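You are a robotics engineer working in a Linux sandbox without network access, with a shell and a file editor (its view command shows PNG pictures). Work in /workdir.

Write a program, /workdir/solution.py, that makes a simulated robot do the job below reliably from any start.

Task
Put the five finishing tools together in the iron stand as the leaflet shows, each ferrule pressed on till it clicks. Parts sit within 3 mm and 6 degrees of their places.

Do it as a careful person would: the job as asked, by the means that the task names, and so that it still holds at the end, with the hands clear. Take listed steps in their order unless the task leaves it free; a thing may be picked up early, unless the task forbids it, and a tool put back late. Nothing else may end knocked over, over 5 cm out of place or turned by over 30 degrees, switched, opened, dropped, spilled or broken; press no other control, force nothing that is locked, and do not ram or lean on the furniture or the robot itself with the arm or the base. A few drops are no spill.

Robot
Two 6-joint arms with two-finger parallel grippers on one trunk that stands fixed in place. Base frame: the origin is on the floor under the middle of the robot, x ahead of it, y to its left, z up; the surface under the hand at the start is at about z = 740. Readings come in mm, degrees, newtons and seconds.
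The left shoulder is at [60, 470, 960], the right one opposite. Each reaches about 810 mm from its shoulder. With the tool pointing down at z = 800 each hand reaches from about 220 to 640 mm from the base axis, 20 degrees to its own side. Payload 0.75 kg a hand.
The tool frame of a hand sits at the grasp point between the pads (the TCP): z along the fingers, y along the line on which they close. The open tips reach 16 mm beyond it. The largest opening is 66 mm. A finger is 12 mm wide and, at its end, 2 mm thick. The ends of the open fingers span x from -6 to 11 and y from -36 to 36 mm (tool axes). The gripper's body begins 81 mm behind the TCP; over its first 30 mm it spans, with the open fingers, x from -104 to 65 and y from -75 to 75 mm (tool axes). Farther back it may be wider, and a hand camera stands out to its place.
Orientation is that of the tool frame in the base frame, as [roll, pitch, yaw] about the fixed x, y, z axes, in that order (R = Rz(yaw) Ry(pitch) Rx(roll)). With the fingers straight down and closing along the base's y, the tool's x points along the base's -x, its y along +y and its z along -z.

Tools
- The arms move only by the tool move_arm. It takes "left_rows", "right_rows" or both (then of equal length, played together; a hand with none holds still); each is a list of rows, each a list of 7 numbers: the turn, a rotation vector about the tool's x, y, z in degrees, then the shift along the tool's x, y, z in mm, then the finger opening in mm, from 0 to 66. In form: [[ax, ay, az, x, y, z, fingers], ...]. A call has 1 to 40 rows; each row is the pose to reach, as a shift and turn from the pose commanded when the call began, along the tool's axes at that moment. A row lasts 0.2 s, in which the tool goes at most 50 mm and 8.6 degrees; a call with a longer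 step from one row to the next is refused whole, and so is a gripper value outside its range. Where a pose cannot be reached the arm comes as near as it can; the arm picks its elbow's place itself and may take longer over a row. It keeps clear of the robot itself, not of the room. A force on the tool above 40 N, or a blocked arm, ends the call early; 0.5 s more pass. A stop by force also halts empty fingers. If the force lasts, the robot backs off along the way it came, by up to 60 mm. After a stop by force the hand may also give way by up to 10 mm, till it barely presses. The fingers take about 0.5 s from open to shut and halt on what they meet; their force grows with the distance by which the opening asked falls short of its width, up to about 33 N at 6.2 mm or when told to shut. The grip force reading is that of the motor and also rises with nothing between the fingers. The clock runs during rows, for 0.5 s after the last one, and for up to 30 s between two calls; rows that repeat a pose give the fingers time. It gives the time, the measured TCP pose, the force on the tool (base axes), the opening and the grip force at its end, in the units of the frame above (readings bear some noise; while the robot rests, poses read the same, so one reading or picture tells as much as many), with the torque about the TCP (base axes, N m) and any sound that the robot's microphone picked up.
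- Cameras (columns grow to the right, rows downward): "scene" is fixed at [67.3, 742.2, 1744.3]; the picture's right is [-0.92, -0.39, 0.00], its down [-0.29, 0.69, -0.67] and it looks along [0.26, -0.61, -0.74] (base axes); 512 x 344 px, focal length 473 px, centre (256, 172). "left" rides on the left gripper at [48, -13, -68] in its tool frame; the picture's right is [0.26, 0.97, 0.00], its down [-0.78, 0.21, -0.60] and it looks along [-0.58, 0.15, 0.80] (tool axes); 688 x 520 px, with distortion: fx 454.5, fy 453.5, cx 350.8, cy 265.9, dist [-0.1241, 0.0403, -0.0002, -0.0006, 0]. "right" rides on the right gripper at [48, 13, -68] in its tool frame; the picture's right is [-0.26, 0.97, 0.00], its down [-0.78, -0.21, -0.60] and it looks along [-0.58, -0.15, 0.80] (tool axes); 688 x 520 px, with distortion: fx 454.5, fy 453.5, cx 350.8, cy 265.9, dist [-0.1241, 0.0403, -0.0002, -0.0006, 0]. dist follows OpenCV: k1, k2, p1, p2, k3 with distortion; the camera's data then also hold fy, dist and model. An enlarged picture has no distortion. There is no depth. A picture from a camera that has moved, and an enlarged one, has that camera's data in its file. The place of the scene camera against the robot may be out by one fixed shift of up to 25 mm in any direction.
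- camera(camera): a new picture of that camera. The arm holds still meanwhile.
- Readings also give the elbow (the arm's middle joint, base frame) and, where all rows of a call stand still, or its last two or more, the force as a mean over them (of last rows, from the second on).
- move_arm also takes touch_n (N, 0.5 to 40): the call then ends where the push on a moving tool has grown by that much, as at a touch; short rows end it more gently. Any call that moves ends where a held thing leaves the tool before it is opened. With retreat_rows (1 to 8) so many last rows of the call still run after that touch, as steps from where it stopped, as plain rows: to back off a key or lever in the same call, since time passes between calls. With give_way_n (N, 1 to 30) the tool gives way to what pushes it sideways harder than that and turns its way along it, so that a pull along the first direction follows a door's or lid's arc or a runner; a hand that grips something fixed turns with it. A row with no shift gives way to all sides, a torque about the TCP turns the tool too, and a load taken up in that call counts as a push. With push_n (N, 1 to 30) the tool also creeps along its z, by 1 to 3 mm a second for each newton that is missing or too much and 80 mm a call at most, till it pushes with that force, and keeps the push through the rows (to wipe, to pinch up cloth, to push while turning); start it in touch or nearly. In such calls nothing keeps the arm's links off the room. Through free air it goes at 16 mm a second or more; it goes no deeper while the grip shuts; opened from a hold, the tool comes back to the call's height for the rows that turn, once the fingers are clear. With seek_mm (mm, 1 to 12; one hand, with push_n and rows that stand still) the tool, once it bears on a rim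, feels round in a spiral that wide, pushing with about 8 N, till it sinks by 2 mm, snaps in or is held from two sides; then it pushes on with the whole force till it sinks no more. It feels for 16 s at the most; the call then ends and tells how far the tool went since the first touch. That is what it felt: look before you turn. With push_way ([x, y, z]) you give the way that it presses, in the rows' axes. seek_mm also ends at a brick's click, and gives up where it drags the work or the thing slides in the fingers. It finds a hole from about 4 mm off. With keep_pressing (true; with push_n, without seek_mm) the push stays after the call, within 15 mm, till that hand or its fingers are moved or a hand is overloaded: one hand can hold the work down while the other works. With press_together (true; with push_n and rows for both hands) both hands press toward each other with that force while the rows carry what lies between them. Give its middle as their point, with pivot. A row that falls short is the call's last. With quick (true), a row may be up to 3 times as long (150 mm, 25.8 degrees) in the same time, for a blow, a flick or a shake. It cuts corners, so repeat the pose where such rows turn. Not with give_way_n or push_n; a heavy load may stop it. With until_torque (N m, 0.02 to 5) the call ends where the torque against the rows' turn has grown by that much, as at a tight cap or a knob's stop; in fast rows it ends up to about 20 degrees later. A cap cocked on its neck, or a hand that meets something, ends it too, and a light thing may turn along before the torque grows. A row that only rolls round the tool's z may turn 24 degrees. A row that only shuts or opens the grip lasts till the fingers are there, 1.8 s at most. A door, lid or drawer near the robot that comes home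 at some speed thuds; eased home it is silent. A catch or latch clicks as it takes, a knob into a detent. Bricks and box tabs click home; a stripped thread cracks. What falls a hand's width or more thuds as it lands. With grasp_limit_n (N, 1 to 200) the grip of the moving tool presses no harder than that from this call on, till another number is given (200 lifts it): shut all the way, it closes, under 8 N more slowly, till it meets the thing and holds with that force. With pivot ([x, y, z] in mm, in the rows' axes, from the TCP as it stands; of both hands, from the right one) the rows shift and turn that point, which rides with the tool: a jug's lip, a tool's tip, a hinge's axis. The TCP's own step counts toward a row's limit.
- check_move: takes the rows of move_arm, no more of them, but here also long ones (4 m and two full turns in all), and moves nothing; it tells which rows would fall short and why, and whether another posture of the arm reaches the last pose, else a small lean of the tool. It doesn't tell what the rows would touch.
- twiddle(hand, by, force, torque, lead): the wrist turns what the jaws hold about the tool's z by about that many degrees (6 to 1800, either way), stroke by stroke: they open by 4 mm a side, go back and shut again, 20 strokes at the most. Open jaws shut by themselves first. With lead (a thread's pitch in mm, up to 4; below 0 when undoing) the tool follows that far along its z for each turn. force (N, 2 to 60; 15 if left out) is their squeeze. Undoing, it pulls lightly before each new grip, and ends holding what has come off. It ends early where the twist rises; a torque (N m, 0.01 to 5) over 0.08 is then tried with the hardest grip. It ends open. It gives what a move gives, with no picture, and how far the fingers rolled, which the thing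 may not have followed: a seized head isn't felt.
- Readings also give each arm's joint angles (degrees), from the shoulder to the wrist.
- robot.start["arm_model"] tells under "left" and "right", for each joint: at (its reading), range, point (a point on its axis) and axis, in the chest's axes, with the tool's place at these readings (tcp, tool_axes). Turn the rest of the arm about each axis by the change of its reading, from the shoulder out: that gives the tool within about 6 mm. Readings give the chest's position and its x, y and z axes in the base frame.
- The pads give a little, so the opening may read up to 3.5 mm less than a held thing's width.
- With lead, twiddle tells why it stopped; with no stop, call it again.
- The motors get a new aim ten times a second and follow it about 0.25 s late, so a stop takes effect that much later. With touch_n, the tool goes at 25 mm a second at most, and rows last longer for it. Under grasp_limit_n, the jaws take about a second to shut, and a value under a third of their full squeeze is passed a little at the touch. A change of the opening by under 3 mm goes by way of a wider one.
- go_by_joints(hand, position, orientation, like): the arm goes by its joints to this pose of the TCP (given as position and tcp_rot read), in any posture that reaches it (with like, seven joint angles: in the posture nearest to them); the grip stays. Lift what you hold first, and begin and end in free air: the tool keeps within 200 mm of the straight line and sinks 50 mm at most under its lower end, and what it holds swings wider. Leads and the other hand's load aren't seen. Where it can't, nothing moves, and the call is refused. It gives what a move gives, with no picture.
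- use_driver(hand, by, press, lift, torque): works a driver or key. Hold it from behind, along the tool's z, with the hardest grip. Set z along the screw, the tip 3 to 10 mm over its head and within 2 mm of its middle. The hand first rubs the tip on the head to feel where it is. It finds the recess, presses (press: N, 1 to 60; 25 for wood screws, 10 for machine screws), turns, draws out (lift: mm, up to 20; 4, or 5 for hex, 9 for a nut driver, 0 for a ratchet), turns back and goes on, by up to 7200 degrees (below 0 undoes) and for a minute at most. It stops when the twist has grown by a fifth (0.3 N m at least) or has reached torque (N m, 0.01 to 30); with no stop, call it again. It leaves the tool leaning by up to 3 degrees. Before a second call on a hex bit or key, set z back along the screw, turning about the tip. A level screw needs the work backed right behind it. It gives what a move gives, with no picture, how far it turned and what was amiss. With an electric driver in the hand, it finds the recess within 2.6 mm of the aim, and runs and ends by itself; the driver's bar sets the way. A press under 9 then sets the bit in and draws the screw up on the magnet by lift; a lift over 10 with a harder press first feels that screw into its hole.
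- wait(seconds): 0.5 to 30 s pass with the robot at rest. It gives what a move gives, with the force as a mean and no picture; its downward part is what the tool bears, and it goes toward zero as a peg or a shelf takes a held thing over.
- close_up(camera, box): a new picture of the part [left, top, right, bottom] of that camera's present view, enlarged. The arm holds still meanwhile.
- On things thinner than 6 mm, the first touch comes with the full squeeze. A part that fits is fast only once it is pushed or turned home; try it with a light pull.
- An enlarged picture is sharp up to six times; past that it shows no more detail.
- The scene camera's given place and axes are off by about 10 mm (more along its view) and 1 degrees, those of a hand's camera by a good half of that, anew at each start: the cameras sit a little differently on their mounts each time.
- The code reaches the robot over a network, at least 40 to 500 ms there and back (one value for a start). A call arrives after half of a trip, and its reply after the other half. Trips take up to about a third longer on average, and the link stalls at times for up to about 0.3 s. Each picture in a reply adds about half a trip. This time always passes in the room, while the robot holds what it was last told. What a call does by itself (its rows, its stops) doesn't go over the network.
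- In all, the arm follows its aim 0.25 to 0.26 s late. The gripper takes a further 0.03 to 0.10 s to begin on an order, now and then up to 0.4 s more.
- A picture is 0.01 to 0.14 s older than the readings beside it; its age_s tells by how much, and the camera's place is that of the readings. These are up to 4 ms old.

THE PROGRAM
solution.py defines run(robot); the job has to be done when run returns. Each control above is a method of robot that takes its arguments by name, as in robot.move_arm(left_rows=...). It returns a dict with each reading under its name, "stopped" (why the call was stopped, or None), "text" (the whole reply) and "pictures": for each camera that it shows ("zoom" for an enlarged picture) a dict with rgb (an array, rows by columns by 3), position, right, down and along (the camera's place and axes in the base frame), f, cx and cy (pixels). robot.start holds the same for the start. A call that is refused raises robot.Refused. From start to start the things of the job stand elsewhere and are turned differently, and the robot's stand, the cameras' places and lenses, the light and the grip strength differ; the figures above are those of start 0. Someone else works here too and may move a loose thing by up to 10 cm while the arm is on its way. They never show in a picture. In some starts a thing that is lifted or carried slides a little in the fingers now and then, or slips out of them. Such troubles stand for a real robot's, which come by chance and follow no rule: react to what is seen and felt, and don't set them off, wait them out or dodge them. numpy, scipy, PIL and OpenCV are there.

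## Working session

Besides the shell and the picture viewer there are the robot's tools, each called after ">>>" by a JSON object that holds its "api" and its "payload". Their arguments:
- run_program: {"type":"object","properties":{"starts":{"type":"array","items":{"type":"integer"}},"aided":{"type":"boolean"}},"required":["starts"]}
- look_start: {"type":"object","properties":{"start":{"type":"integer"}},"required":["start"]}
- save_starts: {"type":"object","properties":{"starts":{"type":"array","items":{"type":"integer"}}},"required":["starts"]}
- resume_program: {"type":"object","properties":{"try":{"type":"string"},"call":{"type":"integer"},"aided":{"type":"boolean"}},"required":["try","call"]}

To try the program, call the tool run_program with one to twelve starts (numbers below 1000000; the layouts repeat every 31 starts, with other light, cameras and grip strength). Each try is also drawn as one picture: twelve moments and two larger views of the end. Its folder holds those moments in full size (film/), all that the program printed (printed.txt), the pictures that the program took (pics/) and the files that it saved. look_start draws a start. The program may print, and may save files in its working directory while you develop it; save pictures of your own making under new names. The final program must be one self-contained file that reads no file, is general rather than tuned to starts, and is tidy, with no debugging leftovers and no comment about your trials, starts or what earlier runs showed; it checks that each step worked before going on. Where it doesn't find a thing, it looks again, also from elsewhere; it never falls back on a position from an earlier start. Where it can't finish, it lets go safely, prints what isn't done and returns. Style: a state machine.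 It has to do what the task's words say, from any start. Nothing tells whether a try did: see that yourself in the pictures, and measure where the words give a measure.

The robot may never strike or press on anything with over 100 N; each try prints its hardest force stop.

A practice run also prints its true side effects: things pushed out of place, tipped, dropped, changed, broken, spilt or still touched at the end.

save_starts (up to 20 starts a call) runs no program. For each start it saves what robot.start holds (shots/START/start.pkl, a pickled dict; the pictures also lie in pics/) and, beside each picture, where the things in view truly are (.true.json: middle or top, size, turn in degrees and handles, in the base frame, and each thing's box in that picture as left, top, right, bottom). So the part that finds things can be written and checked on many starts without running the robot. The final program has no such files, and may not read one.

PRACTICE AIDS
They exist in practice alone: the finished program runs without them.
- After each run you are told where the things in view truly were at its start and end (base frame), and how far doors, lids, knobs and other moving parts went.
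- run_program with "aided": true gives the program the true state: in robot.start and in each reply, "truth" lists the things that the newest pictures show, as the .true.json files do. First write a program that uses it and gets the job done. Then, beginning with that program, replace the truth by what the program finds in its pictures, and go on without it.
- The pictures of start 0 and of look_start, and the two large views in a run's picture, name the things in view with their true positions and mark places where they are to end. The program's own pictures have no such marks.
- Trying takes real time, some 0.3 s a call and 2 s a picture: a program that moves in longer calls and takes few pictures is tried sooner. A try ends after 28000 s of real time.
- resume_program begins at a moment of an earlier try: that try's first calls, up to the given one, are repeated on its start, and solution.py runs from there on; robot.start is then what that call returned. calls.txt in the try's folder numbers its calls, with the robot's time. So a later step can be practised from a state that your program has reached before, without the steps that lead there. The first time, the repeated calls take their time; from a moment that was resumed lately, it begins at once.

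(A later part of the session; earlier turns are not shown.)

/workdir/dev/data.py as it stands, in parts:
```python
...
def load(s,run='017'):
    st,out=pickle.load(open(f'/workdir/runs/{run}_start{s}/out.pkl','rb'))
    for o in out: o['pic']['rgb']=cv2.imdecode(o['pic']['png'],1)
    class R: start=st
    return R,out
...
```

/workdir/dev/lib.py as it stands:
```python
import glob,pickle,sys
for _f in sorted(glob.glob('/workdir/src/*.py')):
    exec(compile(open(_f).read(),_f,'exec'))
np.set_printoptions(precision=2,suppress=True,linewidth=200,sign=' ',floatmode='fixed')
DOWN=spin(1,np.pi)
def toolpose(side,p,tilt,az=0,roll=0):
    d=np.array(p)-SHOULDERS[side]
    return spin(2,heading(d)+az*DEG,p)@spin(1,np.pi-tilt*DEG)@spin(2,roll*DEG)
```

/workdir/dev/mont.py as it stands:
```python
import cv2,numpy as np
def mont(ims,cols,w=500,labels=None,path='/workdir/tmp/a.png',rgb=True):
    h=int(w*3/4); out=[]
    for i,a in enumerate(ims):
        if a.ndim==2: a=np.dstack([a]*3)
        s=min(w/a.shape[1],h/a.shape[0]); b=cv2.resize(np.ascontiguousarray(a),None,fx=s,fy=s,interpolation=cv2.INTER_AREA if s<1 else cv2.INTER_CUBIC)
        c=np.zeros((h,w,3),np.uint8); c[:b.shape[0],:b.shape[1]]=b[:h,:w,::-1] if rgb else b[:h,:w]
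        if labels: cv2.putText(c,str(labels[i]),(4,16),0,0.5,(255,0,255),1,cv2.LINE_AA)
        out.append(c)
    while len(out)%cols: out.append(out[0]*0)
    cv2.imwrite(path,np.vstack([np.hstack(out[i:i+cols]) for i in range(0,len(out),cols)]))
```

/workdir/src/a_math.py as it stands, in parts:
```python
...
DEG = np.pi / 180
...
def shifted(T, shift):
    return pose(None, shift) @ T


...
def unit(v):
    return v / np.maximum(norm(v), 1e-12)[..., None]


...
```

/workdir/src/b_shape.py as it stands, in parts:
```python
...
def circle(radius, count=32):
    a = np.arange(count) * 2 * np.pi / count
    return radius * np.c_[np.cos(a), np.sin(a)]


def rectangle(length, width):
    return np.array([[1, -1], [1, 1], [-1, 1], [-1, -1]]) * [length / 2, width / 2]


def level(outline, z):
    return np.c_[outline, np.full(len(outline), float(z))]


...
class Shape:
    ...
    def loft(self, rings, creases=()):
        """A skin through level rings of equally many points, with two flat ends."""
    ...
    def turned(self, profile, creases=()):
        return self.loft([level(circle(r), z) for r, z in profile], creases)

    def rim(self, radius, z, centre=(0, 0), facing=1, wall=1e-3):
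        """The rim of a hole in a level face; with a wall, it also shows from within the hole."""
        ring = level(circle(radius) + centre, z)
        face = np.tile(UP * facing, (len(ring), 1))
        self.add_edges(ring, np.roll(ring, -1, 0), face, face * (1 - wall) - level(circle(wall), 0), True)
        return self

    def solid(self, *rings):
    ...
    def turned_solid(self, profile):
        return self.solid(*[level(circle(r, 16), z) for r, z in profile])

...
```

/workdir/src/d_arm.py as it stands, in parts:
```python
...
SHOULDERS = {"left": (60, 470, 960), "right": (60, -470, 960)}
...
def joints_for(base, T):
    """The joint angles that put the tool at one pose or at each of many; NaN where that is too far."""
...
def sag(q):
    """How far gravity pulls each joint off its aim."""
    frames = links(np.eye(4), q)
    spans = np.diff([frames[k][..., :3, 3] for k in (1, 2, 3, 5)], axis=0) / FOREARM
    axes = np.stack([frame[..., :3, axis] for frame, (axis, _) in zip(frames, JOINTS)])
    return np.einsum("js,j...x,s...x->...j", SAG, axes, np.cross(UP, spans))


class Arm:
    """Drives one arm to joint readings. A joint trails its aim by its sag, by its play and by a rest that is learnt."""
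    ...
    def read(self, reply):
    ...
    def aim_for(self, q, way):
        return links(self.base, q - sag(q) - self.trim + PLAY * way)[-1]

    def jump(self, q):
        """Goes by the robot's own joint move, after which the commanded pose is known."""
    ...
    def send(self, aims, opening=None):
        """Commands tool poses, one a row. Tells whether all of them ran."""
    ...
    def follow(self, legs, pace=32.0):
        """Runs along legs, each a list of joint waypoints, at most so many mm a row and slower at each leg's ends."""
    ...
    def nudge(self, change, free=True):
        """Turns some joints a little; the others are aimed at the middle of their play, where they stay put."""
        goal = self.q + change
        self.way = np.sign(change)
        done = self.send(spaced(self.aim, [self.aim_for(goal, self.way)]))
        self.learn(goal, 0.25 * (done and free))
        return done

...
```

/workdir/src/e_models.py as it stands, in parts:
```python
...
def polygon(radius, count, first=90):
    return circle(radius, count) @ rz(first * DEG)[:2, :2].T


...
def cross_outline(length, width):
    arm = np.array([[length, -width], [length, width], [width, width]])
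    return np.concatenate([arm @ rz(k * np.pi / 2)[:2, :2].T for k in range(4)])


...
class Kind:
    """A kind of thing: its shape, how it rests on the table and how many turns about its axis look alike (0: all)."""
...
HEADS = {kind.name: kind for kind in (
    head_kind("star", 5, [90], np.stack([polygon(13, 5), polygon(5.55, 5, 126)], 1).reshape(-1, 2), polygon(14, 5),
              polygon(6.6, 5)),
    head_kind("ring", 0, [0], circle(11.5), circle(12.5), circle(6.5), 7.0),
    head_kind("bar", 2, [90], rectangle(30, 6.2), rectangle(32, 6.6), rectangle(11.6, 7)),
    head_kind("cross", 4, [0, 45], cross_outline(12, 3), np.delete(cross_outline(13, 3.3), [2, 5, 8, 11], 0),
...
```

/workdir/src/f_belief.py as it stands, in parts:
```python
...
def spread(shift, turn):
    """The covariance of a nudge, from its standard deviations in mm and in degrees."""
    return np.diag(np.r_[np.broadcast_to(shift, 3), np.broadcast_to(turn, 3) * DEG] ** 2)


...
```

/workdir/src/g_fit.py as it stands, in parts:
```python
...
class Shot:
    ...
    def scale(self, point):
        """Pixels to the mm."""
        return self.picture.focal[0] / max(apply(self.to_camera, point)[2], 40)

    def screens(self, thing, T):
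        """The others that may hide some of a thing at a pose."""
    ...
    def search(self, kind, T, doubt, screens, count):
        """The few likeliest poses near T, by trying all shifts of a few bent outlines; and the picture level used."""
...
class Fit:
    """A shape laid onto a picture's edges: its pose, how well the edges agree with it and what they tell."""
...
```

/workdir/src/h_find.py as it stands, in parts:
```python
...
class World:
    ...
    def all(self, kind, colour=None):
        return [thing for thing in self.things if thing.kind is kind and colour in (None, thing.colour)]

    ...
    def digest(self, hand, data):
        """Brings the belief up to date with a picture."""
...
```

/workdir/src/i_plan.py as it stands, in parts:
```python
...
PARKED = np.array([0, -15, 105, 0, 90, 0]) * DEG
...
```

```bash
cd /workdir; cat runs/014_start0/solution.py runs/015_start0/solution.py | cut -c1-200; cat runs/015_start0/printed.txt | head -70 | cut -c1-160; cat dev/exp.py
```

```text
import sys; sys.path.insert(0,'/workdir/dev')
from exp import *
def run(robot):
    R=Rig(robot); h='right'; A=R.arms[h]; out={}
    R.arms['left'].jump(joints_for(R.arms['left'].base,toolpose('left',[300,330,1050],0)))
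    q0=joints_for(A.base,toolpose(h,[500,-70,940],22))
    for mode in ('one','three','touch','joints','zero','big'):
        A.jump(q0); A.send(spaced(A.aim,[links(A.base,q0+2*DEG)[-1]]*2)); L=[]
        for k in range(1,21):
            u=q0+(2+{'zero':0,'big':.5}.get(mode,.1)*k)*DEG; T=links(A.base,u)[-1]
            if mode in('one','zero','big'): A.send([T])
            if mode=='three': A.send([T]*4)
            if mode=='touch': A.send([T],touch_n=30)
            if mode=='joints':
                A.read(robot.go_by_joints(hand=h,position=T[:3,3].tolist(),orientation=Rotation.from_matrix(T[:3,:3]).as_euler('xyz',degrees=True).tolist())); A.aim=T
            L.append(np.r_[(A.q-u)/DEG,gap(T,links(A.base,A.q)[-1])[:3],A.force])
        L=np.array(L); out[mode]=L; print(mode,L[3:].mean(0),'\n   sd',L[3:].std(0),'\n   sd diff',np.diff(L[3:],axis=0).std(0)/1.41)
    pickle.dump(out,open('out.pkl','wb'))
import sys; sys.path.insert(0,'/workdir/dev')
from exp import *
def run(robot):
    R=Rig(robot); h='right'; A=R.arms[h]; out={}
    R.arms['left'].jump(joints_for(R.arms['left'].base,toolpose('left',[300,330,1050],0)))
    T0=toolpose(h,[620,-470,940],22); q0=joints_for(A.base,T0)
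    A.jump(joints_for(A.base,toolpose(h,[400,-400,1000],10))); A.jump(q0); A.read(robot.wait(seconds=30)); T0=A.aim
    for mode,d in (('z',0),('z',.002),('z',.03),('z',.1),('z',.3),('z',1),('z',2),('back',1),('slow',1),('roll',1),('grip',0)):
        L=[]
        for k in range(10):
            s=(-1)**k
            if mode=='z': A.send([shifted(T0,[0,0,s*d/2])]*3)
            if mode=='back': A.send([shifted(T0,[0,0,1]),T0,T0,T0])
            if mode=='slow': A.send([shifted(T0,[0,0,s*x/2]) for x in np.linspace(-1,1,15)]+[shifted(T0,[0,0,s/2])]*2)
            if mode=='roll': A.send([T0@spin(2,s*d*DEG)]*3)
            if mode=='grip': A.send([A.aim]*3,50+10*s)
            L.append(np.r_[links(A.base,A.q)[-1][:3,3],A.reply[h+'_mean force']])
        L=np.array(L); out[mode,d]=L; print(mode,d,np.diff(L[1::2],axis=0).std(0)/1.41,L[:,3])
    pickle.dump(out,open('out.pkl','wb'))
z 0 [ 0.00  0.03  0.00  0.19  0.06  0.08] [-2.29 -2.30 -2.29 -1.84 -2.03 -2.08 -2.05 -1.97 -1.82 -2.13]
z 0.002 [ 0.05  0.06  0.05  0.24  0.13  0.15] [-1.74 -1.93 -1.38 -1.74 -1.39 -1.23 -1.26 -1.62 -1.16 -1.31]
z 0.03 [ 0.00  0.00  0.03  0.12  0.02  0.13] [-1.35 -1.23 -1.07 -1.03 -1.05 -1.04 -0.92 -1.17 -1.25 -0.86]
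z 0.1 [ 0.05  0.03  0.08  3.19  0.16  0.82] [-1.34 -0.87 -0.78 -0.73 -0.86 -7.91 -0.27 -3.46 -5.80 -0.32]
z 0.3 [ 0.16  0.00  0.11  4.11  0.11  1.28] [-1.22  1.95  0.29 -0.03  6.53  7.39  7.20 -1.49 -1.81 -1.70]
z 1 [ 0.16  0.05  0.08  4.41  0.33  1.17] [-1.60 -4.75 -6.90 -1.60 -1.38 -5.87 -5.64  2.27 -3.06 -5.48]
z 2 [ 0.17  0.08  0.08  2.13  0.15  0.49] [-5.82 -0.73 -1.46  3.74  1.69  3.48  1.82  0.12 -2.08  2.98]
back 1 [ 0.09  0.05  0.06  3.77  0.34  0.77] [-4.48 -0.42 -0.52 -0.75  2.09  1.93 -5.18 -7.55 -5.91 -3.29]
slow 1 [ 0.09  0.03  0.03  0.37  0.21  0.20] [ 0.41 -0.97  4.06 -0.04  0.26  2.16 -1.06  3.57  0.82  4.49]
roll 1 [ 0.65  0.18  0.28  4.14  0.20  0.75] [ 2.85  9.14 -5.33 -2.06 -2.21 -0.55 -6.56  3.06  3.91  4.31]
grip 0 [ 0.60  0.26  0.28  2.44  0.28  0.77] [ 3.28  0.92 -0.93  4.48  6.04  1.71 -0.47 -2.73  1.53  0.02]
from lib import *
CAL=pickle.load(open('/workdir/tmp/cal0.pkl','rb'))
class Rig:
    def __init__(s,robot,start=0):
        s.robot=robot; s.arms={h:Arm(robot,h) for h in SHOULDERS}; s.base={}; s.off={}; s.mount={}; s.log=[]; s.pics=[]
        for h,a in s.arms.items():
            M,c=CAL[start,h]; s.base[h]=pose(rot([c[9]*DEG,c[10]*DEG,0]),SHOULDERS[h]+c[6:9]); s.off[h]=c[:6]*DEG*a.signs
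            s.mount[h]=nudged(M,np.r_[c[11:14],c[14:17]*DEG])
    def q(s,h,T,near=1):
        q=joints_for(s.base[h],T,s.arms[h].q*near)-s.off[h]
        assert np.all(q>LOWEST-.1) and np.all(q<HIGHEST+.1),(h,q/DEG)
        return q
    def tool(s,h): return links(s.base[h],s.arms[h].q+s.off[h])[-1]
    def go(s,h,T,**k): return s.arms[h].follow([s.q(h,T,0)],**k)
    def line(s,h,T,pace=8,**k):
        T0=s.tool(h); d=gap(T0,T); n=int(norm(d[:3])/10)+1
        return s.arms[h].follow([s.q(h,nudged(T0,d*i/n)) for i in range(1,n+1)],pace=pace,**k)
    def settle(s,h,T,tip=(0,0,0),tol=.5,n=10,hold=1):
        a=s.arms[h]; q=s.q(h,T); errs=[]
        for i in range(n):
            e=apply(T,tip)-apply(s.tool(h),tip); errs.append(norm(e[:2]))
            if norm(e[:2])<tol and abs(e[2])<3*tol and norm(gap(s.tool(h),T)[3:])<1*DEG: break
            dq=q-a.q; way=np.where(abs(dq)>.03*DEG,np.sign(dq),a.way)
            if i: a.trim-=np.where(way==a.way,.3*dq,0)
            a.way=way; a.send([a.aim_for(q,way*(abs(dq)>.03*DEG))]*hold)
        s.log.append(('settle',h,errs)); return np.array(errs)
    def grip(s,h,w,**k):
        a=s.arms[h]; a.send([a.aim]*2,w,**k); return a.width
    def say(s,h,tag,T=None):
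        a=s.arms[h]; t=s.tool(h); r=a.reply
        extra=[l for l in r['text'].split('\n') if not l.startswith(('left','right','chest','time'))]
        print(tag,t[:3,3],'' if T is None else gap(T,t)*[1,1,1,1/DEG,1/DEG,1/DEG],'F',a.force,'w',a.width,r[h+'_grasp_force'],*extra)
    def look(s,h,P,dist,tilt,az=0,roll=0):
        T=toolpose(h,P,tilt,az,roll); return shifted(T,-T[:3,:3]@apply(s.mount[h],[0,0,dist]))
    def zoom(s,h,P,half,tag):
        cam=s.tool(h)@s.mount[h]; c=apply(inv(cam),P); x=c[:2]/c[2]; u=x*(1-.124*(x@x)+.04*(x@x)**2)*454+[350,265]; r=max(half*454/c[2],43)
        b=np.array([u[0]-r*4/3,u[1]-r,u[0]+r*4/3,u[1]+r]); d=np.maximum(0,-b[:2])-np.maximum(0,b[2:]-[688,520])
        p=s.robot.close_up(camera=h,box=[int(v) for v in b+np.r_[d,d]])['pictures']['zoom']; s.keep(h,p,tag)
    def full(s,h,tag): s.keep(h,s.robot.camera(camera=h)['pictures'][h],tag)
    def keep(s,h,p,tag): s.pics.append(dict(tag=tag,h=h,pic=p,tools={k:s.tool(k) for k in s.arms},q={k:a.q for k,a in s.arms.items()},w={k:a.width for k,a in s.arms.items()},cam=s.tool(h)@s.mount[h]))
    def save(s): pickle.dump((s.pics,s.log),open('out.pkl','wb'))
```

```bash
cd /workdir; cp solution.py tmp/sol_019.py; cat > solution.py <<'E'
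import sys; sys.path.insert(0,'/workdir/dev')
from lib import *
def run(robot):
    arms={h:Arm(robot,h) for h in SHOULDERS}; out=[]; rng=np.random.default_rng(int(abs(robot.start['left_position'][0])*10))
    for a in arms.values(): a.jump(PARKED)
    h='left' if rng.random()<2 and robot.start['left_position'][0]<311 and robot.start['left_position'][0]>310 else 'right'
    A=arms[h]
    q0=np.array([42,36,60,12,58,150])*DEG*([-1,1,1,-1,1,-1] if h=='left' else 1)
    A.follow([[q0]])
    for k in range(8): A.nudge(np.clip(q0-A.q,-.4*DEG,.4*DEG))
    for k in range(175):
        n=(0,1,3,6,10)[k%5]
        chosen=rng.random(6)<[.6,.6,.6,.25,.25,.25]
        sign=np.where(abs(q0-A.q)>.6*DEG,np.sign(q0-A.q),rng.choice([-1,1],6))
        change=chosen*sign*rng.uniform(.05,.5,6)*DEG
        q=A.q; goal=q+change; way=np.sign(change)
        drive=A.aim_for(goal,way*(1 if n<3 else .8)); park=A.aim_for(goal,0)
        rows=[drive] if n==0 else [shifted(drive,[0,0,.1*(-1)**i]) for i in range(n)]+[park]
        A.send(rows); q1=A.q; f=A.force
        q2=None
        if k%4==0: A.read(robot.wait(seconds=1.0)); q2=A.q
        out.append((n,q,change,joints_for(A.base,drive),joints_for(A.base,park),q1,q2,f,sag(q),A.trim.copy()))
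    pickle.dump(out,open('out.pkl','wb'))
E
```

```text
(no output)
```

>>> {"api": "run_program", "payload": {"starts": [0,9,4]}}

```text
start 0: the program ran to its end; ended at 358 s after 230 calls; force stops 0; side effects: none; picture: runs/020_start0/film.png
truly, at the start (base frame, mm): iron tool stand middle [510.0, 30.0, 757.0], turned -90.0 degrees; red handle middle [580.0, 164.0, 785.0], turned -111.0 degrees; star head middle [327.0, -52.0, 749.0], turned -35.0 degrees; yellow handle middle [334.0, -1.0, 785.0], turned -89.0 degrees; ring head middle [419.0, 197.0, 748.0], turned 107.0 degrees; green handle middle [312.0, 218.0, 785.0], turned -180.0 degrees; bar head middle [287.0, -138.0, 746.0], turned 52.0 degrees; blue handle middle [572.0, 49.0, 785.0], turned 55.0 degrees; cross head middle [377.0, 131.0, 748.0], turned -113.0 degrees; white handle middle [420.0, 28.0, 785.0], turned 95.0 degrees; triangle head middle [342.0, -215.0, 750.0], turned 169.0 degrees; ferrule middle [398.0, 68.0, 747.0], turned 90.0 degrees; ferrule middle [570.0, 117.0, 747.0], turned -118.0 degrees; ferrule middle [547.0, 274.0, 747.0], turned 27.0 degrees; ferrule middle [369.0, 219.0, 747.0], turned -4.0 degrees; ferrule middle [415.0, -51.0, 747.0], turned -62.0 degrees
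truly, at the end (base frame, mm): iron tool stand middle [510.0, 30.0, 757.0], turned -90.0 degrees; red handle middle [580.0, 164.0, 785.0], turned -111.0 degrees; yellow handle middle [334.0, -1.0, 785.0], turned -89.0 degrees; ring head middle [419.0, 197.0, 748.0], turned 107.0 degrees; green handle middle [312.0, 218.0, 785.0], turned -180.0 degrees; bar head middle [287.0, -138.0, 746.0], turned 52.0 degrees; blue handle middle [572.0, 49.0, 785.0], turned 55.0 degrees; cross head middle [377.0, 131.0, 748.0], turned -113.0 degrees; white handle middle [420.0, 28.0, 785.0], turned 95.0 degrees; triangle head middle [342.0, -215.0, 750.0], turned 169.0 degrees; ferrule middle [398.0, 68.0, 747.0], turned 90.0 degrees; ferrule middle [570.0, 117.0, 747.0], turned -118.0 degrees; ferrule middle [547.0, 274.0, 747.0], turned 27.0 degrees; ferrule middle [369.0, 219.0, 747.0], turned -4.0 degrees; ferrule middle [415.0, -51.0, 747.0], turned -62.0 degrees; tool leaflet middle [682.0, 30.0, 887.0], turned -90.0 degrees

start 9: the program ran to its end; ended at 359 s after 230 calls; force stops 0; side effects: none; picture: runs/020_start9/film.png
truly, at the start (base frame, mm): iron tool stand middle [510.0, 30.0, 757.0], turned -90.0 degrees; red handle middle [560.0, 185.0, 785.0], turned -78.0 degrees; star head middle [433.0, -50.0, 749.0], turned 21.0 degrees; yellow handle middle [454.0, 212.0, 785.0], turned 75.0 degrees; ring head middle [527.0, -266.0, 748.0], turned 41.0 degrees; green handle middle [513.0, 239.0, 785.0], turned -95.0 degrees; bar head middle [414.0, 31.0, 746.0], turned -174.0 degrees; blue handle middle [413.0, 292.0, 785.0], turned -2.0 degrees; cross head middle [576.0, -23.0, 748.0], turned 136.0 degrees; white handle middle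 [357.0, 186.0, 785.0], turned 4.0 degrees; triangle head middle [372.0, -61.0, 750.0], turned -72.0 degrees; ferrule middle [272.0, 147.0, 747.0], turned -9.0 degrees; ferrule middle [404.0, 112.0, 747.0], turned 64.0 degrees; ferrule middle [578.0, 61.0, 747.0], turned 103.0 degrees; ferrule middle [635.0, -270.0, 747.0], turned 143.0 degrees; ferrule middle [366.0, 29.0, 747.0], turned -106.0 degrees
truly, at the end (base frame, mm): iron tool stand middle [510.0, 30.0, 757.0], turned -90.0 degrees; red handle middle [560.0, 185.0, 785.0], turned -78.0 degrees; star head middle [433.0, -50.0, 749.0], turned 21.0 degrees; yellow handle middle [454.0, 212.0, 785.0], turned 75.0 degrees; ring head middle [527.0, -266.0, 748.0], turned 41.0 degrees; green handle middle [513.0, 239.0, 785.0], turned -95.0 degrees; bar head middle [414.0, 31.0, 746.0], turned -174.0 degrees; blue handle middle [413.0, 292.0, 785.0], turned -2.0 degrees; cross head middle [576.0, -23.0, 748.0], turned 136.0 degrees; white handle middle [357.0, 186.0, 785.0], turned 4.0 degrees; triangle head middle [372.0, -61.0, 750.0], turned -72.0 degrees; ferrule middle [272.0, 147.0, 747.0], turned -9.0 degrees; ferrule middle [404.0, 112.0, 747.0], turned 64.0 degrees; ferrule middle [578.0, 61.0, 747.0], turned 103.0 degrees; ferrule middle [635.0, -270.0, 747.0], turned 143.0 degrees; ferrule middle [366.0, 29.0, 747.0], turned -106.0 degrees

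start 4: the program ran to its end; ended at 400 s after 230 calls; force stops 0; side effects: none; picture: runs/020_start4/film.png
truly, at the start (base frame, mm): iron tool stand middle [512.0, 122.0, 757.0], turned -88.0 degrees; red handle middle [324.0, 344.0, 785.0], turned 10.0 degrees; star head middle [405.0, 101.0, 749.0], turned 75.0 degrees; yellow handle middle [554.0, 415.0, 785.0], turned -49.0 degrees; ring head middle [535.0, -26.0, 748.0], turned 12.0 degrees; green handle middle [446.0, 250.0, 785.0], turned 79.0 degrees; bar head middle [409.0, -153.0, 746.0], turned -178.0 degrees; blue handle middle [385.0, 346.0, 785.0], turned 134.0 degrees; cross head middle [405.0, 167.0, 748.0], turned 85.0 degrees; white handle middle [644.0, 382.0, 785.0], turned -12.0 degrees; triangle head middle [333.0, -118.0, 750.0], turned 162.0 degrees; ferrule middle [509.0, 313.0, 747.0], turned -82.0 degrees; ferrule middle [271.0, -20.0, 747.0], turned -64.0 degrees; ferrule middle [584.0, 116.0, 747.0], turned 96.0 degrees; ferrule middle [315.0, 152.0, 747.0], turned 84.0 degrees; ferrule middle [355.0, 220.0, 747.0], turned 96.0 degrees
truly, at the end (base frame, mm): iron tool stand middle [512.0, 122.0, 757.0], turned -88.0 degrees; red handle middle [324.0, 344.0, 785.0], turned 10.0 degrees; star head middle [405.0, 101.0, 749.0], turned 75.0 degrees; yellow handle middle [554.0, 415.0, 785.0], turned -49.0 degrees; ring head middle [535.0, -26.0, 748.0], turned 12.0 degrees; green handle middle [446.0, 250.0, 785.0], turned 79.0 degrees; bar head middle [409.0, -153.0, 746.0], turned -178.0 degrees; blue handle middle [385.0, 346.0, 785.0], turned 134.0 degrees; cross head middle [405.0, 167.0, 748.0], turned 85.0 degrees; white handle middle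 [644.0, 382.0, 785.0], turned -12.0 degrees; triangle head middle [333.0, -118.0, 750.0], turned 162.0 degrees; ferrule middle [509.0, 313.0, 747.0], turned -82.0 degrees; ferrule middle [271.0, -20.0, 747.0], turned -64.0 degrees; ferrule middle [584.0, 116.0, 747.0], turned 96.0 degrees; ferrule middle [315.0, 152.0, 747.0], turned 84.0 degrees; ferrule middle [355.0, 220.0, 747.0], turned 96.0 degrees
```

```bash
cd /workdir; cat > tmp/t3.py <<'E'
import sys; sys.path.insert(0,'dev')
from lib import *
for s in (0,9,4):
    out=pickle.load(open(f'runs/020_start{s}/out.pkl','rb'))
    n=np.array([o[0] for o in out]); q,ch,dr,pk,q1=(np.array([o[k] for o in out])/DEG for k in range(1,6))
    sg=np.array([o[8] for o in out])/DEG
    print('start',s,'sag',sg.mean(0),'trim',out[0][9]/DEG)
    cr=np.array([(o[6]-o[5])/DEG for o in out if o[6] is not None]); print(' creep',cr.mean(0),cr.std(0))
    for m in (0,1,3,6,10):
        txt=[]
        for j in range(6):
            k=(n==m); up=k&(ch[:,j]>0); dn=k&(ch[:,j]<0); z=k&(ch[:,j]==0)
            e=(q1-q-ch)[:,j]
            sd=np.sqrt((((e[up]-e[up].mean())**2).sum()+((e[dn]-e[dn].mean())**2).sum())/max(up.sum()+dn.sum()-2,1))
            txt.append(f'{e[up].mean():5.2f}{e[dn].mean():5.2f} s{sd:.2f} p{np.sqrt((e[z]**2).mean()):.2f}')
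        print(f' {m:2}',' |'.join(txt))
E
python tmp/t3.py 2>/dev/null
```

```text
start 0 sag [ 0.00  1.31  0.74  0.26  0.17  0.00] trim [ 0.01 -0.33  0.25 -0.26 -0.24  0.14]
 creep [ 0.00 -0.00 -0.02 -0.02 -0.01  0.01] [ 0.01  0.02  0.10  0.07  0.11  0.05]
  0  0.05-0.12 s0.11 p0.01 | 0.20 0.24 s0.10 p0.02 |-0.14-0.49 s0.17 p0.18 | 0.18 0.07 s0.20 p0.07 |  nan 0.08 s0.13 p0.22 |-0.05-0.04 s0.14 p0.04
  1 -0.07 0.09 s0.11 p0.03 |-0.06 0.27 s0.14 p0.02 |-0.25  nan s0.19 p0.16 |-0.02 0.08 s0.18 p0.15 |  nan 0.00 s0.35 p0.26 |-0.06-0.28 s0.05 p0.10
  3  0.01-0.01 s0.10 p0.02 |-0.03 0.25 s0.15 p0.02 |-0.15  nan s0.21 p0.29 |-0.04-0.03 s0.15 p0.11 | 0.24 0.29 s0.17 p0.22 |-0.04  nan s0.11 p0.05
  6 -0.01 0.04 s0.07 p0.02 | 0.38 0.26 s0.11 p0.02 |-0.19-0.77 s0.16 p0.34 |-0.05 0.01 s0.10 p0.13 |  nan 0.07 s0.13 p0.31 | 0.09-0.18 s0.08 p0.06
 10  0.01-0.03 s0.09 p0.02 |  nan 0.23 s0.14 p0.02 |-0.19-0.52 s0.23 p0.37 | 0.07-0.00 s0.09 p0.13 |  nan 0.22 s0.05 p0.30 |-0.09-0.26 s0.11 p0.05
start 9 sag [ 0.00  1.30  0.74 -0.29  0.19  0.00] trim [-0.01  0.03 -0.19  0.14 -0.07 -0.11]
 creep [ 0.00 -0.01 -0.01  0.01  0.04  0.00] [ 0.02  0.03  0.08  0.05  0.11  0.02]
  0  0.01 0.08 s0.07 p0.01 |-0.18 0.19 s0.12 p0.05 | 0.13 0.08 s0.32 p0.08 |-0.15-0.17 s0.18 p0.13 | 0.00-0.11 s0.09 p0.22 |-0.02-0.13 s0.26 p0.07
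  1 -0.15 0.18 s0.06 p0.03 |-0.12 0.21 s0.13 p0.07 |-0.03-0.02 s0.15 p0.07 | 0.03 0.04 s0.13 p0.14 |-0.00 0.03 s0.24 p0.24 | 0.12 0.18 s0.10 p0.12
  3 -0.08 0.14 s0.07 p0.02 |-0.17 0.23 s0.12 p0.02 |-0.15-0.13 s0.18 p0.09 |-0.03 0.08 s0.14 p0.13 | 0.11 0.22 s0.30 p0.20 | 0.25 0.04 s0.12 p0.11
  6 -0.05 0.12 s0.05 p0.02 |-0.30 0.19 s0.09 p0.02 | 0.01-0.07 s0.20 p0.09 | 0.10-0.04 s0.07 p0.12 |-0.10 0.07 s0.36 p0.21 |  nan 0.14 s0.17 p0.12
 10 -0.07 0.08 s0.05 p0.02 |-0.08 0.18 s0.11 p0.02 | 0.08-0.26 s0.17 p0.14 | 0.13-0.12 s0.12 p0.11 |-0.06 0.09 s0.30 p0.22 | 0.09 0.18 s0.11 p0.09
start 4 sag [ 0.00  1.31  0.74 -0.26  0.20  0.00] trim [-0.02 -0.00 -0.31  0.26  0.02 -0.03]
 creep [-0.01 -0.01  0.02  0.01 -0.01 -0.00] [ 0.02  0.04  0.06  0.03  0.07  0.04]
  0  0.03-0.01 s0.07 p0.01 | 0.02 0.21 s0.13 p0.02 | 0.19-0.29 s0.34 p0.06 | 0.19-0.11 s0.14 p0.10 | 0.08  nan s0.27 p0.23 |-0.01 0.03 s0.11 p0.04
  1 -0.06 0.07 s0.05 p0.02 |-0.22 0.30 s0.14 p0.03 |-0.04 0.05 s0.22 p0.13 |-0.13-0.03 s0.14 p0.11 |-0.09  nan s0.13 p0.23 | 0.14 0.20 s0.18 p0.04
  3 -0.00-0.00 s0.07 p0.01 |-0.12 0.24 s0.13 p0.02 | 0.06-0.17 s0.23 p0.11 | 0.00-0.12 s0.09 p0.13 | 0.00-0.05 s0.23 p0.26 | 0.14 0.03 s0.10 p0.04
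  6  0.08 0.04 s0.08 p0.01 |-0.08 0.27 s0.11 p0.03 | 0.10-0.10 s0.23 p0.11 |-0.02-0.05 s0.18 p0.11 |-0.13 0.08 s0.22 p0.23 |-0.04 0.11 s0.18 p0.06
 10  0.08-0.01 s0.06 p0.01 |-0.16 0.22 s0.13 p0.02 | 0.08-0.24 s0.18 p0.08 | 0.05 0.04 s0.11 p0.12 |-0.00-0.01 s0.17 p0.15 |-0.17 0.00 s0.08 p0.05
```

```bash
cd /workdir
cat > dev/refine.py <<'E'
from snap import *
import re
def rounded(corners,cut):
    a=corners+cut*unit(np.roll(corners,1,0)-corners); b=corners+cut*unit(np.roll(corners,-1,0)-corners)
    return np.stack([a,b],1).reshape(-1,2)
def mk(p,motif,plate,root,bore=None):
    tang=[(1.1,0.25),(2.1,0.85),(2.7,1.8),(2.95,2.95),(2.95,20)]
    shank=[(6.5,20),(6.5,p['z0'])]
    flare=[level(root,p['z0']),level(plate,p['z1']),level(plate,p['z2'])]
    face=[level(motif,p['z2']),level(motif,p['z3'])]
    shape=Shape().turned(tang+shank,creases=(4,5,6)).loft(flare,creases=(2,)).loft(face,creases=(0,1))
    if bore: shape.rim(bore,p['z3'])
    shape.turned_solid(tang).turned_solid(shank).solid(*flare)
    for ends in zip(motif,np.roll(motif,1,0)) if len(motif) in (10,12) else [motif]:
        shape.solid(*[level(np.r_[ends,[[0,0]]],z) for z in (p['z2'],p['z3'])])
    return shape
def root(plate,k):
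    n=len(plate); mid=(plate[0::2]+plate[1::2])/2
    a=np.arctan2(mid[:,1],mid[:,0]); a=np.stack([a-k*DEG,a+k*DEG],1).ravel()
    return 6.5*np.c_[np.cos(a),np.sin(a)]
Z=dict(z0=38,z1=45,z2=48,z3=51)
def build(name,p):
    if name=='star':
        pl=rounded(polygon(p['R'],5),p['c']); return mk(p,np.stack([polygon(p['m'],5),polygon(p['i'],5,126)],1).reshape(-1,2),pl,root(pl,p['k']))
    if name=='triangle':
        pl=rounded(polygon(p['R'],3),p['c']); return mk(p,polygon(p['m'],3),pl,root(pl,p['k']))
    if name=='ring': return mk(p,circle(p['m']),circle(p['R']),circle(6.5),p['i'])
    if name=='bar':
        pl=rectangle(2*p['R'],2*p['W']); return mk(p,rectangle(2*p['m'],2*p['i']),pl,rectangle(2*p['a'],2*p['b']))
    if name=='cross':
        return mk(p,cross_outline(p['m'],p['i']),np.delete(cross_outline(p['R'],p['W']),[2,5,8,11],0),np.delete(cross_outline(p['a'],p['b']),[2,5,8,11],0))
P={'star':dict(R=14.4,c=.7,m=13,i=5.55,k=18),'triangle':dict(R=16,c=1.2,m=13.5,k=30),'ring':dict(R=12.5,m=11.5,i=7),
   'bar':dict(R=16,W=3.3,m=15,i=3.1,a=5.8,b=3.5),'cross':dict(R=13,W=3.3,m=12,i=3,a=6.4,b=1.6)}
def cases(name):
    out=[]
    for run in ('019_start0','019_start9'):
        last=None;cnt=0
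        for l in open(f'/workdir/runs/{run}/log.txt'):
            m=re.search(r'pic(\d+) (zoom|wide).* (%s[*^]?):0\.(\d+)'%name[:4],l)
            if not m or (m[2]=='wide' and '*' not in m[3]): continue
            key=m[3]; cnt=cnt+1 if key==last else 0; last=key
            if cnt>(1 if '*' in key else 5): continue
            w,h,d=load(run,m[1]); sh=w.digest(h,d)
            for t in w.all(HEADS[name]):
                f=sh.fits.get(t)
                if f and f.whole>.4 and sh.scale(t.middle)>2.6: sh.picture.data=None; sh.fields={}; out.append((sh,t,t.pose,sh.screens(t,t.pose),m[1]))
    return out[:: len(out)//22+1]
def score(name,p,C):
    K=Kind(name,build(name,p),[],HEADS[name].fold); s=[]
    for sh,t,T,scr,n in C:
        f=Fit(sh,K,T,spread(1,2.5),T,scr,0); s.append(f.agreement)
    return np.mean(s)
for name in sys.argv[1:]:
    C=cases(name); p={**P[name],**Z}
    old=np.mean([Fit(sh,HEADS[name],T,spread(1,2.5),T,scr,0).agreement for sh,t,T,scr,n in C])
    best=score(name,p,C); print(name,len(C),f'old {old:.3f} start {best:.3f}',flush=True)
    for st in (.8,.4,.2):
        for k in p:
            d=st*(10 if k=='k' else 1)
            for sg in (1,-1):
                ok=False
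                while p[k]+sg*d>.1:
                    v=score(name,{**p,k:p[k]+sg*d},C)
                    if v<=best+.0005: break
                    best=v; p[k]+=sg*d; ok=True
                if ok: break
        print(name,f'{best:.3f}',{k:round(v,2) for k,v in p.items()},flush=True)
E
mkdir -p tmp/old; cp -r src tmp/old/; cd dev; export OMP_NUM_THREADS=1; (python refine.py triangle star > ../tmp/ref1.txt 2>&1 &) ; (python refine.py bar cross ring > ../tmp/ref2.txt 2>&1 &) ; sleep 5; cat mock.py
```

```text
# crude stand-in for the simulator: ideal arms with noise, flat shaded pictures, toy contacts. For finding logic faults only.
import sys,os,pickle,runpy,numpy as np,cv2
G=runpy.run_path('/workdir/solution.py'); globals().update({k:v for k,v in G.items() if not k.startswith('_') and k!='run'})
L=pickle.load(open('/workdir/dev/layouts.pkl','rb'))
RGB=dict(red=(150,35,20),yellow=(170,125,10),green=(40,95,35),blue=(25,60,100),white=(175,160,135))
class Mock:
    class Refused(Exception): pass
    def __init__(s,k,drops=(),moves=(),slides=()):
        s.start=pickle.load(open(f'/workdir/shots/{k}/start.pkl','rb')); s.rng=np.random.default_rng(k); s.t=0; s.held=None; s.n=0; s.drops,s.moves,s.slides=set(drops),set(moves),set(slides); s.picks=0; s.since=0
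        s.arms={d:Arm(s,d) for d in SHOULDERS}; s.mount={d:inv(links(a.base,a.q)[-1])@Picture(s.start['pictures'][d]).given for d,a in s.arms.items()}; s.things=[]; s.heard=''
        for o in L[k%31]:
            n=o['name']; c=np.array(o['centre']); y=o['yaw']*DEG
            if 'stand' in n: s.things.append(Thing(STAND,pose(rz(y),[*c[:2],TABLE])))
            elif 'handle' in n: s.things.append(Thing(HANDLE,pose(None,[*c[:2],TABLE]),n.split()[0]))
            elif n=='ferrule': s.things.append(Thing(FERRULE,pose(None,[*c[:2],TABLE])))
            elif 'head' in n:
                kd=HEADS[n.split()[0]]; s.things.append(Thing(kd,spin(2,y-np.pi/2,(*c[:2],0))@kd.rests[0]))
        while sum(t.kind is FERRULE for t in s.things)<5: s.things.append(Thing(FERRULE,pose(None,[260,300+30*len(s.things)%90,TABLE])))
        s.wall=max(615,max(t.middle[0] for t in s.things if -130<t.middle[1]<220)+35)
    def tool(s,d): return links(s.arms[d].base,s.arms[d].q)[-1]
    def reply(s,stopped=None):
        s.t+=1; r=dict(time=s.t,stopped=stopped,text=s.heard); s.heard=''
        for d,a in s.arms.items():
            T=s.tool(d); r.update({f'{d}_position':T[:3,3],f'{d}_tcp_rot':Rotation.from_matrix(T[:3,:3]).as_euler('xyz',degrees=True),f'{d}_grip_width':a.width,f'{d}_ft_force':np.zeros(3),f'{d}_joint angles':np.insert(a.q*a.signs/DEG,2,0)})
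        return r
    def mouths(s,t):
        if t.kind is HANDLE: return [s.things[0].pose@pose(None,(x,0,34)) for x in SOCKETS]
        return [u.pose@pose(None,(0,0,90)) for u in s.things if u.kind is HANDLE]
    def drive(s,d,aim,noise):
        a=s.arms[d]; c=joints_for(a.base,aim)
        if not np.isfinite(c).all(): print('UNREACHABLE'); return
        c=c+sag(c)+noise*SCATTER*s.rng.normal(size=6); old=a.q; a.q=np.clip(a.q,c-PLAY,c+PLAY)
        if s.held and s.held[0]==d:
            t=s.held[1]; T=s.tool(d)@s.held[2]; floor=TABLE-(t.kind.shape.corners@T[2,:3]).min(); fix=np.zeros(3)
            for M in s.mouths(t):
                off=(T-M)[:3,3]; was=(t.local-M)[2,3]
                if norm(off[:2])<12 and off[2]<0:
                    if was<-.05 or norm(off[:2])<{HANDLE:2.,FERRULE:.7}.get(t.kind,1.2):
                        floor=M[2,3]-t.kind.depth; fix[:2]=-off[:2]*.7
                        if t.kind is FERRULE and T[2,3]<floor-1 and not t.clicked: t.clicked=True; s.heard='heard: snap'
                    else: floor=M[2,3]
            fix[2]=max(floor-T[2,3],0)
            if fix.any(): a.q=joints_for(a.base,shifted(s.tool(d),fix))
            t.local=s.tool(d)@s.held[2]
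    def settle(s,t,fall=False):
        T=t.local
        for M in s.mouths(t):
            if norm((T-M)[:2,3])<2.5 and T[2,3]<M[2,3]:
                R=turn_onto(T[:3,2],UP)@T[:3,:3]; t.local=pose(rz(s.rng.normal()*2.5*DEG)@R,[*M[:2,3],T[2,3] if t.kind is FERRULE and not t.clicked else M[2,3]-t.kind.depth]); return
        if fall: t.local=spin(2,s.rng.uniform(0,6.3),(*s.free(t.middle[:2]),0))@t.kind.rests[1 if t.kind in(HANDLE,FERRULE) else 0]; return
        opts=[spin(2,heading(T[:3,2]) if abs(r[2,2])<.9 else 0,(*t.middle[:2],0))@r for r in t.kind.rests]; t.local=min(opts,key=lambda o:abs(o[2,2]-T[2,2]))
    def free(s,p):
        for i in range(999):
            c=p+s.rng.normal(size=2)*(30+i/4)
            if 260<c[0]<s.things[0].pose[0,3]-40 and all(u.kind.shape.distance(apply(inv(u.pose),np.r_[c,748]))>55 for u in s.things): break
        return c
    def go_by_joints(s,hand,position,orientation,like):
        a=s.arms[hand]; a.aim=pose(Rotation.from_euler('xyz',orientation,degrees=True).as_matrix(),position); s.drive(hand,a.aim,1); return s.reply()
    def move_arm(s,**k):
        (key,rows),=k.items(); d=key[:-5]; a=s.arms[d]; A=a.aim; assert len(rows)<=40
        for i,r in enumerate(rows):
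            new=A@pose(rot(np.array(r[:3])*DEG),r[3:6]); g=gap(a.aim,new); assert norm(g[:3])<50 and norm(g[3:])<8.6*DEG and 0<=r[6]<=66
            if norm(g)>1e-3: s.drive(d,new,1)
            a.aim=new; T=s.tool(d)
            if s.held and s.held[0]==d:
                s.since+=1
                if r[6]>0: t=s.held[1]; s.held=None; s.settle(t); a.width=r[6]
                elif s.since==25 and s.picks in s.drops: t=s.held[1]; s.held=None; s.settle(t,True); a.width=0; return s.reply('left the tool')
                elif s.since==28 and s.picks in s.slides: s.held[2]=pose(ry(.12),PINCH+[1,0,1.5])@pose(None,-PINCH)@s.held[2]
            else:
                a.width=r[6]
                for t in s.things[1:]:
                    p=apply(inv(t.pose)@T,PINCH)
                    if r[6]==0 and norm(p[:2])<6 and abs(p[2]-t.kind.grip)<8:
                        t.local=squared(t.kind,T,t.pose); s.held=[d,t,inv(T)@t.pose]; a.width=t.kind.width-1.5; s.picks+=1; s.since=0; break
                    if s.picks in s.moves and r[6]<66 and norm(apply(T,[0,0,65])-t.middle)<25 and t.pose[2,3]<748 and norm(t.middle[:2]-s.things[0].middle[:2])>0: s.moves.remove(s.picks); t.local=shifted(t.local,np.r_[s.free(t.middle[:2])-t.middle[:2],0])
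            B=gripper_balls(a.width); Pn=apply(T,B[:,:3])
            for t in s.things:
                if not(s.held and s.held[1] is t) and norm(t.middle-T[:3,3])<250:
                    m=(t.kind.shape.distance(apply(inv(t.pose),Pn))-B[:,3]*.7).min()
                    if m<-2.5: print('  touch',t.name,round(m,1),'call',s.t)
        return s.reply()
    def camera(s,camera,box=None):
        D=dict(s.start['pictures'][camera]); C=s.tool(camera)@s.mount[camera]; D.update(position=C[:3,3],right=C[:3,0],down=C[:3,1],along=C[:3,2])
        if box:
            z=688/(box[2]-box[0]); m=Picture(D).rays(np.array([box[0]+box[2],box[1]+box[3]])/2); D.pop('dist'); D.pop('fy'); D['f']*=z; D['cx'],D['cy']=np.array([344,260])-m[:2]/m[2]*D['f']
        P=Picture(D); im=np.zeros((520,688,3),np.uint8); im[:]=(145,156,124); faces=[]; I=inv(C)
        def face(X,col,order=0):
            Y=apply(I,X)
            if (Y[:,2]>.45*norm(Y)).all(): faces.append((norm(Y.mean(0))+order,P.project(Y),col))
        for y in range(-200,230,25):
            for z in range(0,250,25): face(np.array([[s.wall+.25*(z+b),y+a,TABLE+z+b] for a,b in((0,0),(26,0),(26,26),(0,26))]),(215,200,178),500)
        def skin(T,rings,col,cap=None,order=0):
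            R=apply(T,np.array(rings).reshape(-1,3)).reshape(len(rings),-1,3); A=np.roll(R,-1,1)
            for i in range(len(R)-1):
                N=unit(np.cross(A[i+1]-R[i],R[i+1]-A[i]))
                for j in np.flatnonzero(((C[:3,3]-R[i])*N).sum(1)>0): face(np.array([R[i,j],A[i,j],A[i+1,j],R[i+1,j]]),tuple(np.array(col)*(.72+.22*N[j,2]+.08*N[j,0])),order)
        def tube(T,prof,col,order=0): skin(T,[level(circle(r,24),z) for r,z in prof],col,order=order)
        for t in s.things:
            T=t.pose
            if t.kind is STAND:
                skin(T,[level(rectangle(250,48),2.8),level(rectangle(250,48),33.5),level(rectangle(0,0),33.5)],(85,75,68),order=300)
                for x in SOCKETS: face(apply(T,level(circle(12.4)+[x,0],32.8)),(20,18,15),150)
                if apply(inv(T),C[:3,3])[1]<-24: face(apply(T,[[-119,-24,10],[-79,-24,10],[-79,-24,28],[-119,-24,28]]),(170,160,140),150)
            elif t.kind is HANDLE:
                lo=max(0,774-T[2,3]) if s.things[0].kind.shape.distance(apply(inv(s.things[0].pose),T[:3,3]))<0 else 0
                tube(T,[(0,lo)]+[(11.8,z) for z in np.linspace(lo,52,7)]+[(11.3,60),(10.25,67),(9.9,71),(9.9,76.6),(7.5,76.6)],RGB[t.colour],5); tube(T,[(7.5,76.6),(7.5,90),(3.37,90)],(235,178,118),1.5); tube(T,[(3.37,90),(0,90)],(70,40,20),1.5)
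            elif t.kind is FERRULE: tube(T,[(7.73,0),(9.84,0),(9.84,7),(9.84,13.5)],(150,145,125)); tube(T,[(9.84,13.5),(7.73,13.5)],(235,228,200)); tube(T,[(7.73,13.5),(7.73,7),(7.73,0)],(90,88,75),2)
            else:
                gold=(205,150,40); top=max([20 if norm((T-M)[:2,3])<2 and T[2,3]<M[2,3]-19 else 0 for M in s.mouths(t)])
                tube(T,([] if top else [(0,.25),(1.1,.25),(2.7,1.8),(2.95,3),(2.95,11),(2.95,20)])+[(6.5,20),(6.5,29),(6.5,38)],gold); fl=t.kind.shape.pieces[2]; skin(T,[*fl.reshape(3,-1,3),fl[-len(fl)//3:]*[0,0,1]],(170,120,25),order=2)
                for pc in t.kind.shape.pieces[3:]:
                    r=pc.reshape(2,-1,3); r=r if t.name not in('star','cross') else r[:,::-1]; skin(T,[r[0],r[1]],(150,105,20),order=-3)
                    if apply(inv(T),C[:3,3])[2]>51: face(apply(T,r[1][:-1] if t.name in('ring','bar','triangle') else r[1]),(235,180,60),-12)
                if t.name=='ring' and apply(inv(T),C[:3,3])[2]>51: face(apply(T,level(circle(7),51)),(140,100,20),-13)
        for sd in(1,-1):
            a,b=[r+[0,sd*s.arms[camera].width/2,0] for r in finger_rings(sd)]; skin(s.tool(camera),[*np.linspace(a,b,9),b.mean(0)+0*b],(40,32,20))
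        big=cv2.resize(im,None,fx=2,fy=2)
        for _,u,col in sorted(faces,key=lambda f:-f[0]):
            if abs(u).max()<2e4: cv2.fillPoly(big,[np.round(((u+.5)*2-.5)*16).astype(np.int32)],tuple(map(float,col)),cv2.LINE_8,4)
        D['rgb']=cv2.resize(big,(688,520),interpolation=cv2.INTER_AREA); return dict(text='',stopped=None,pictures={'zoom' if box else camera:D})
    def close_up(s,camera,box):
        assert 0<=box[0]<box[2]<=688 and 0<=box[1]<box[3]<=520,box; return s.camera(camera,box)
if __name__=='__main__':
    k=int(sys.argv[1]); d=f'/workdir/tmp/mock{k}'; os.system(f'rm -rf {d}'); os.makedirs(d); os.chdir(d)
    M=Mock(k,*[eval(a) for a in sys.argv[2:]]); G['run'](M); S=inv(M.things[0].pose)
    print(k,'calls',M.t,' '.join(f'{t.name.split()[0]}{np.round((S@t.pose)[:3,3]).astype(int).tolist()}' for t in M.things[1:]))
```

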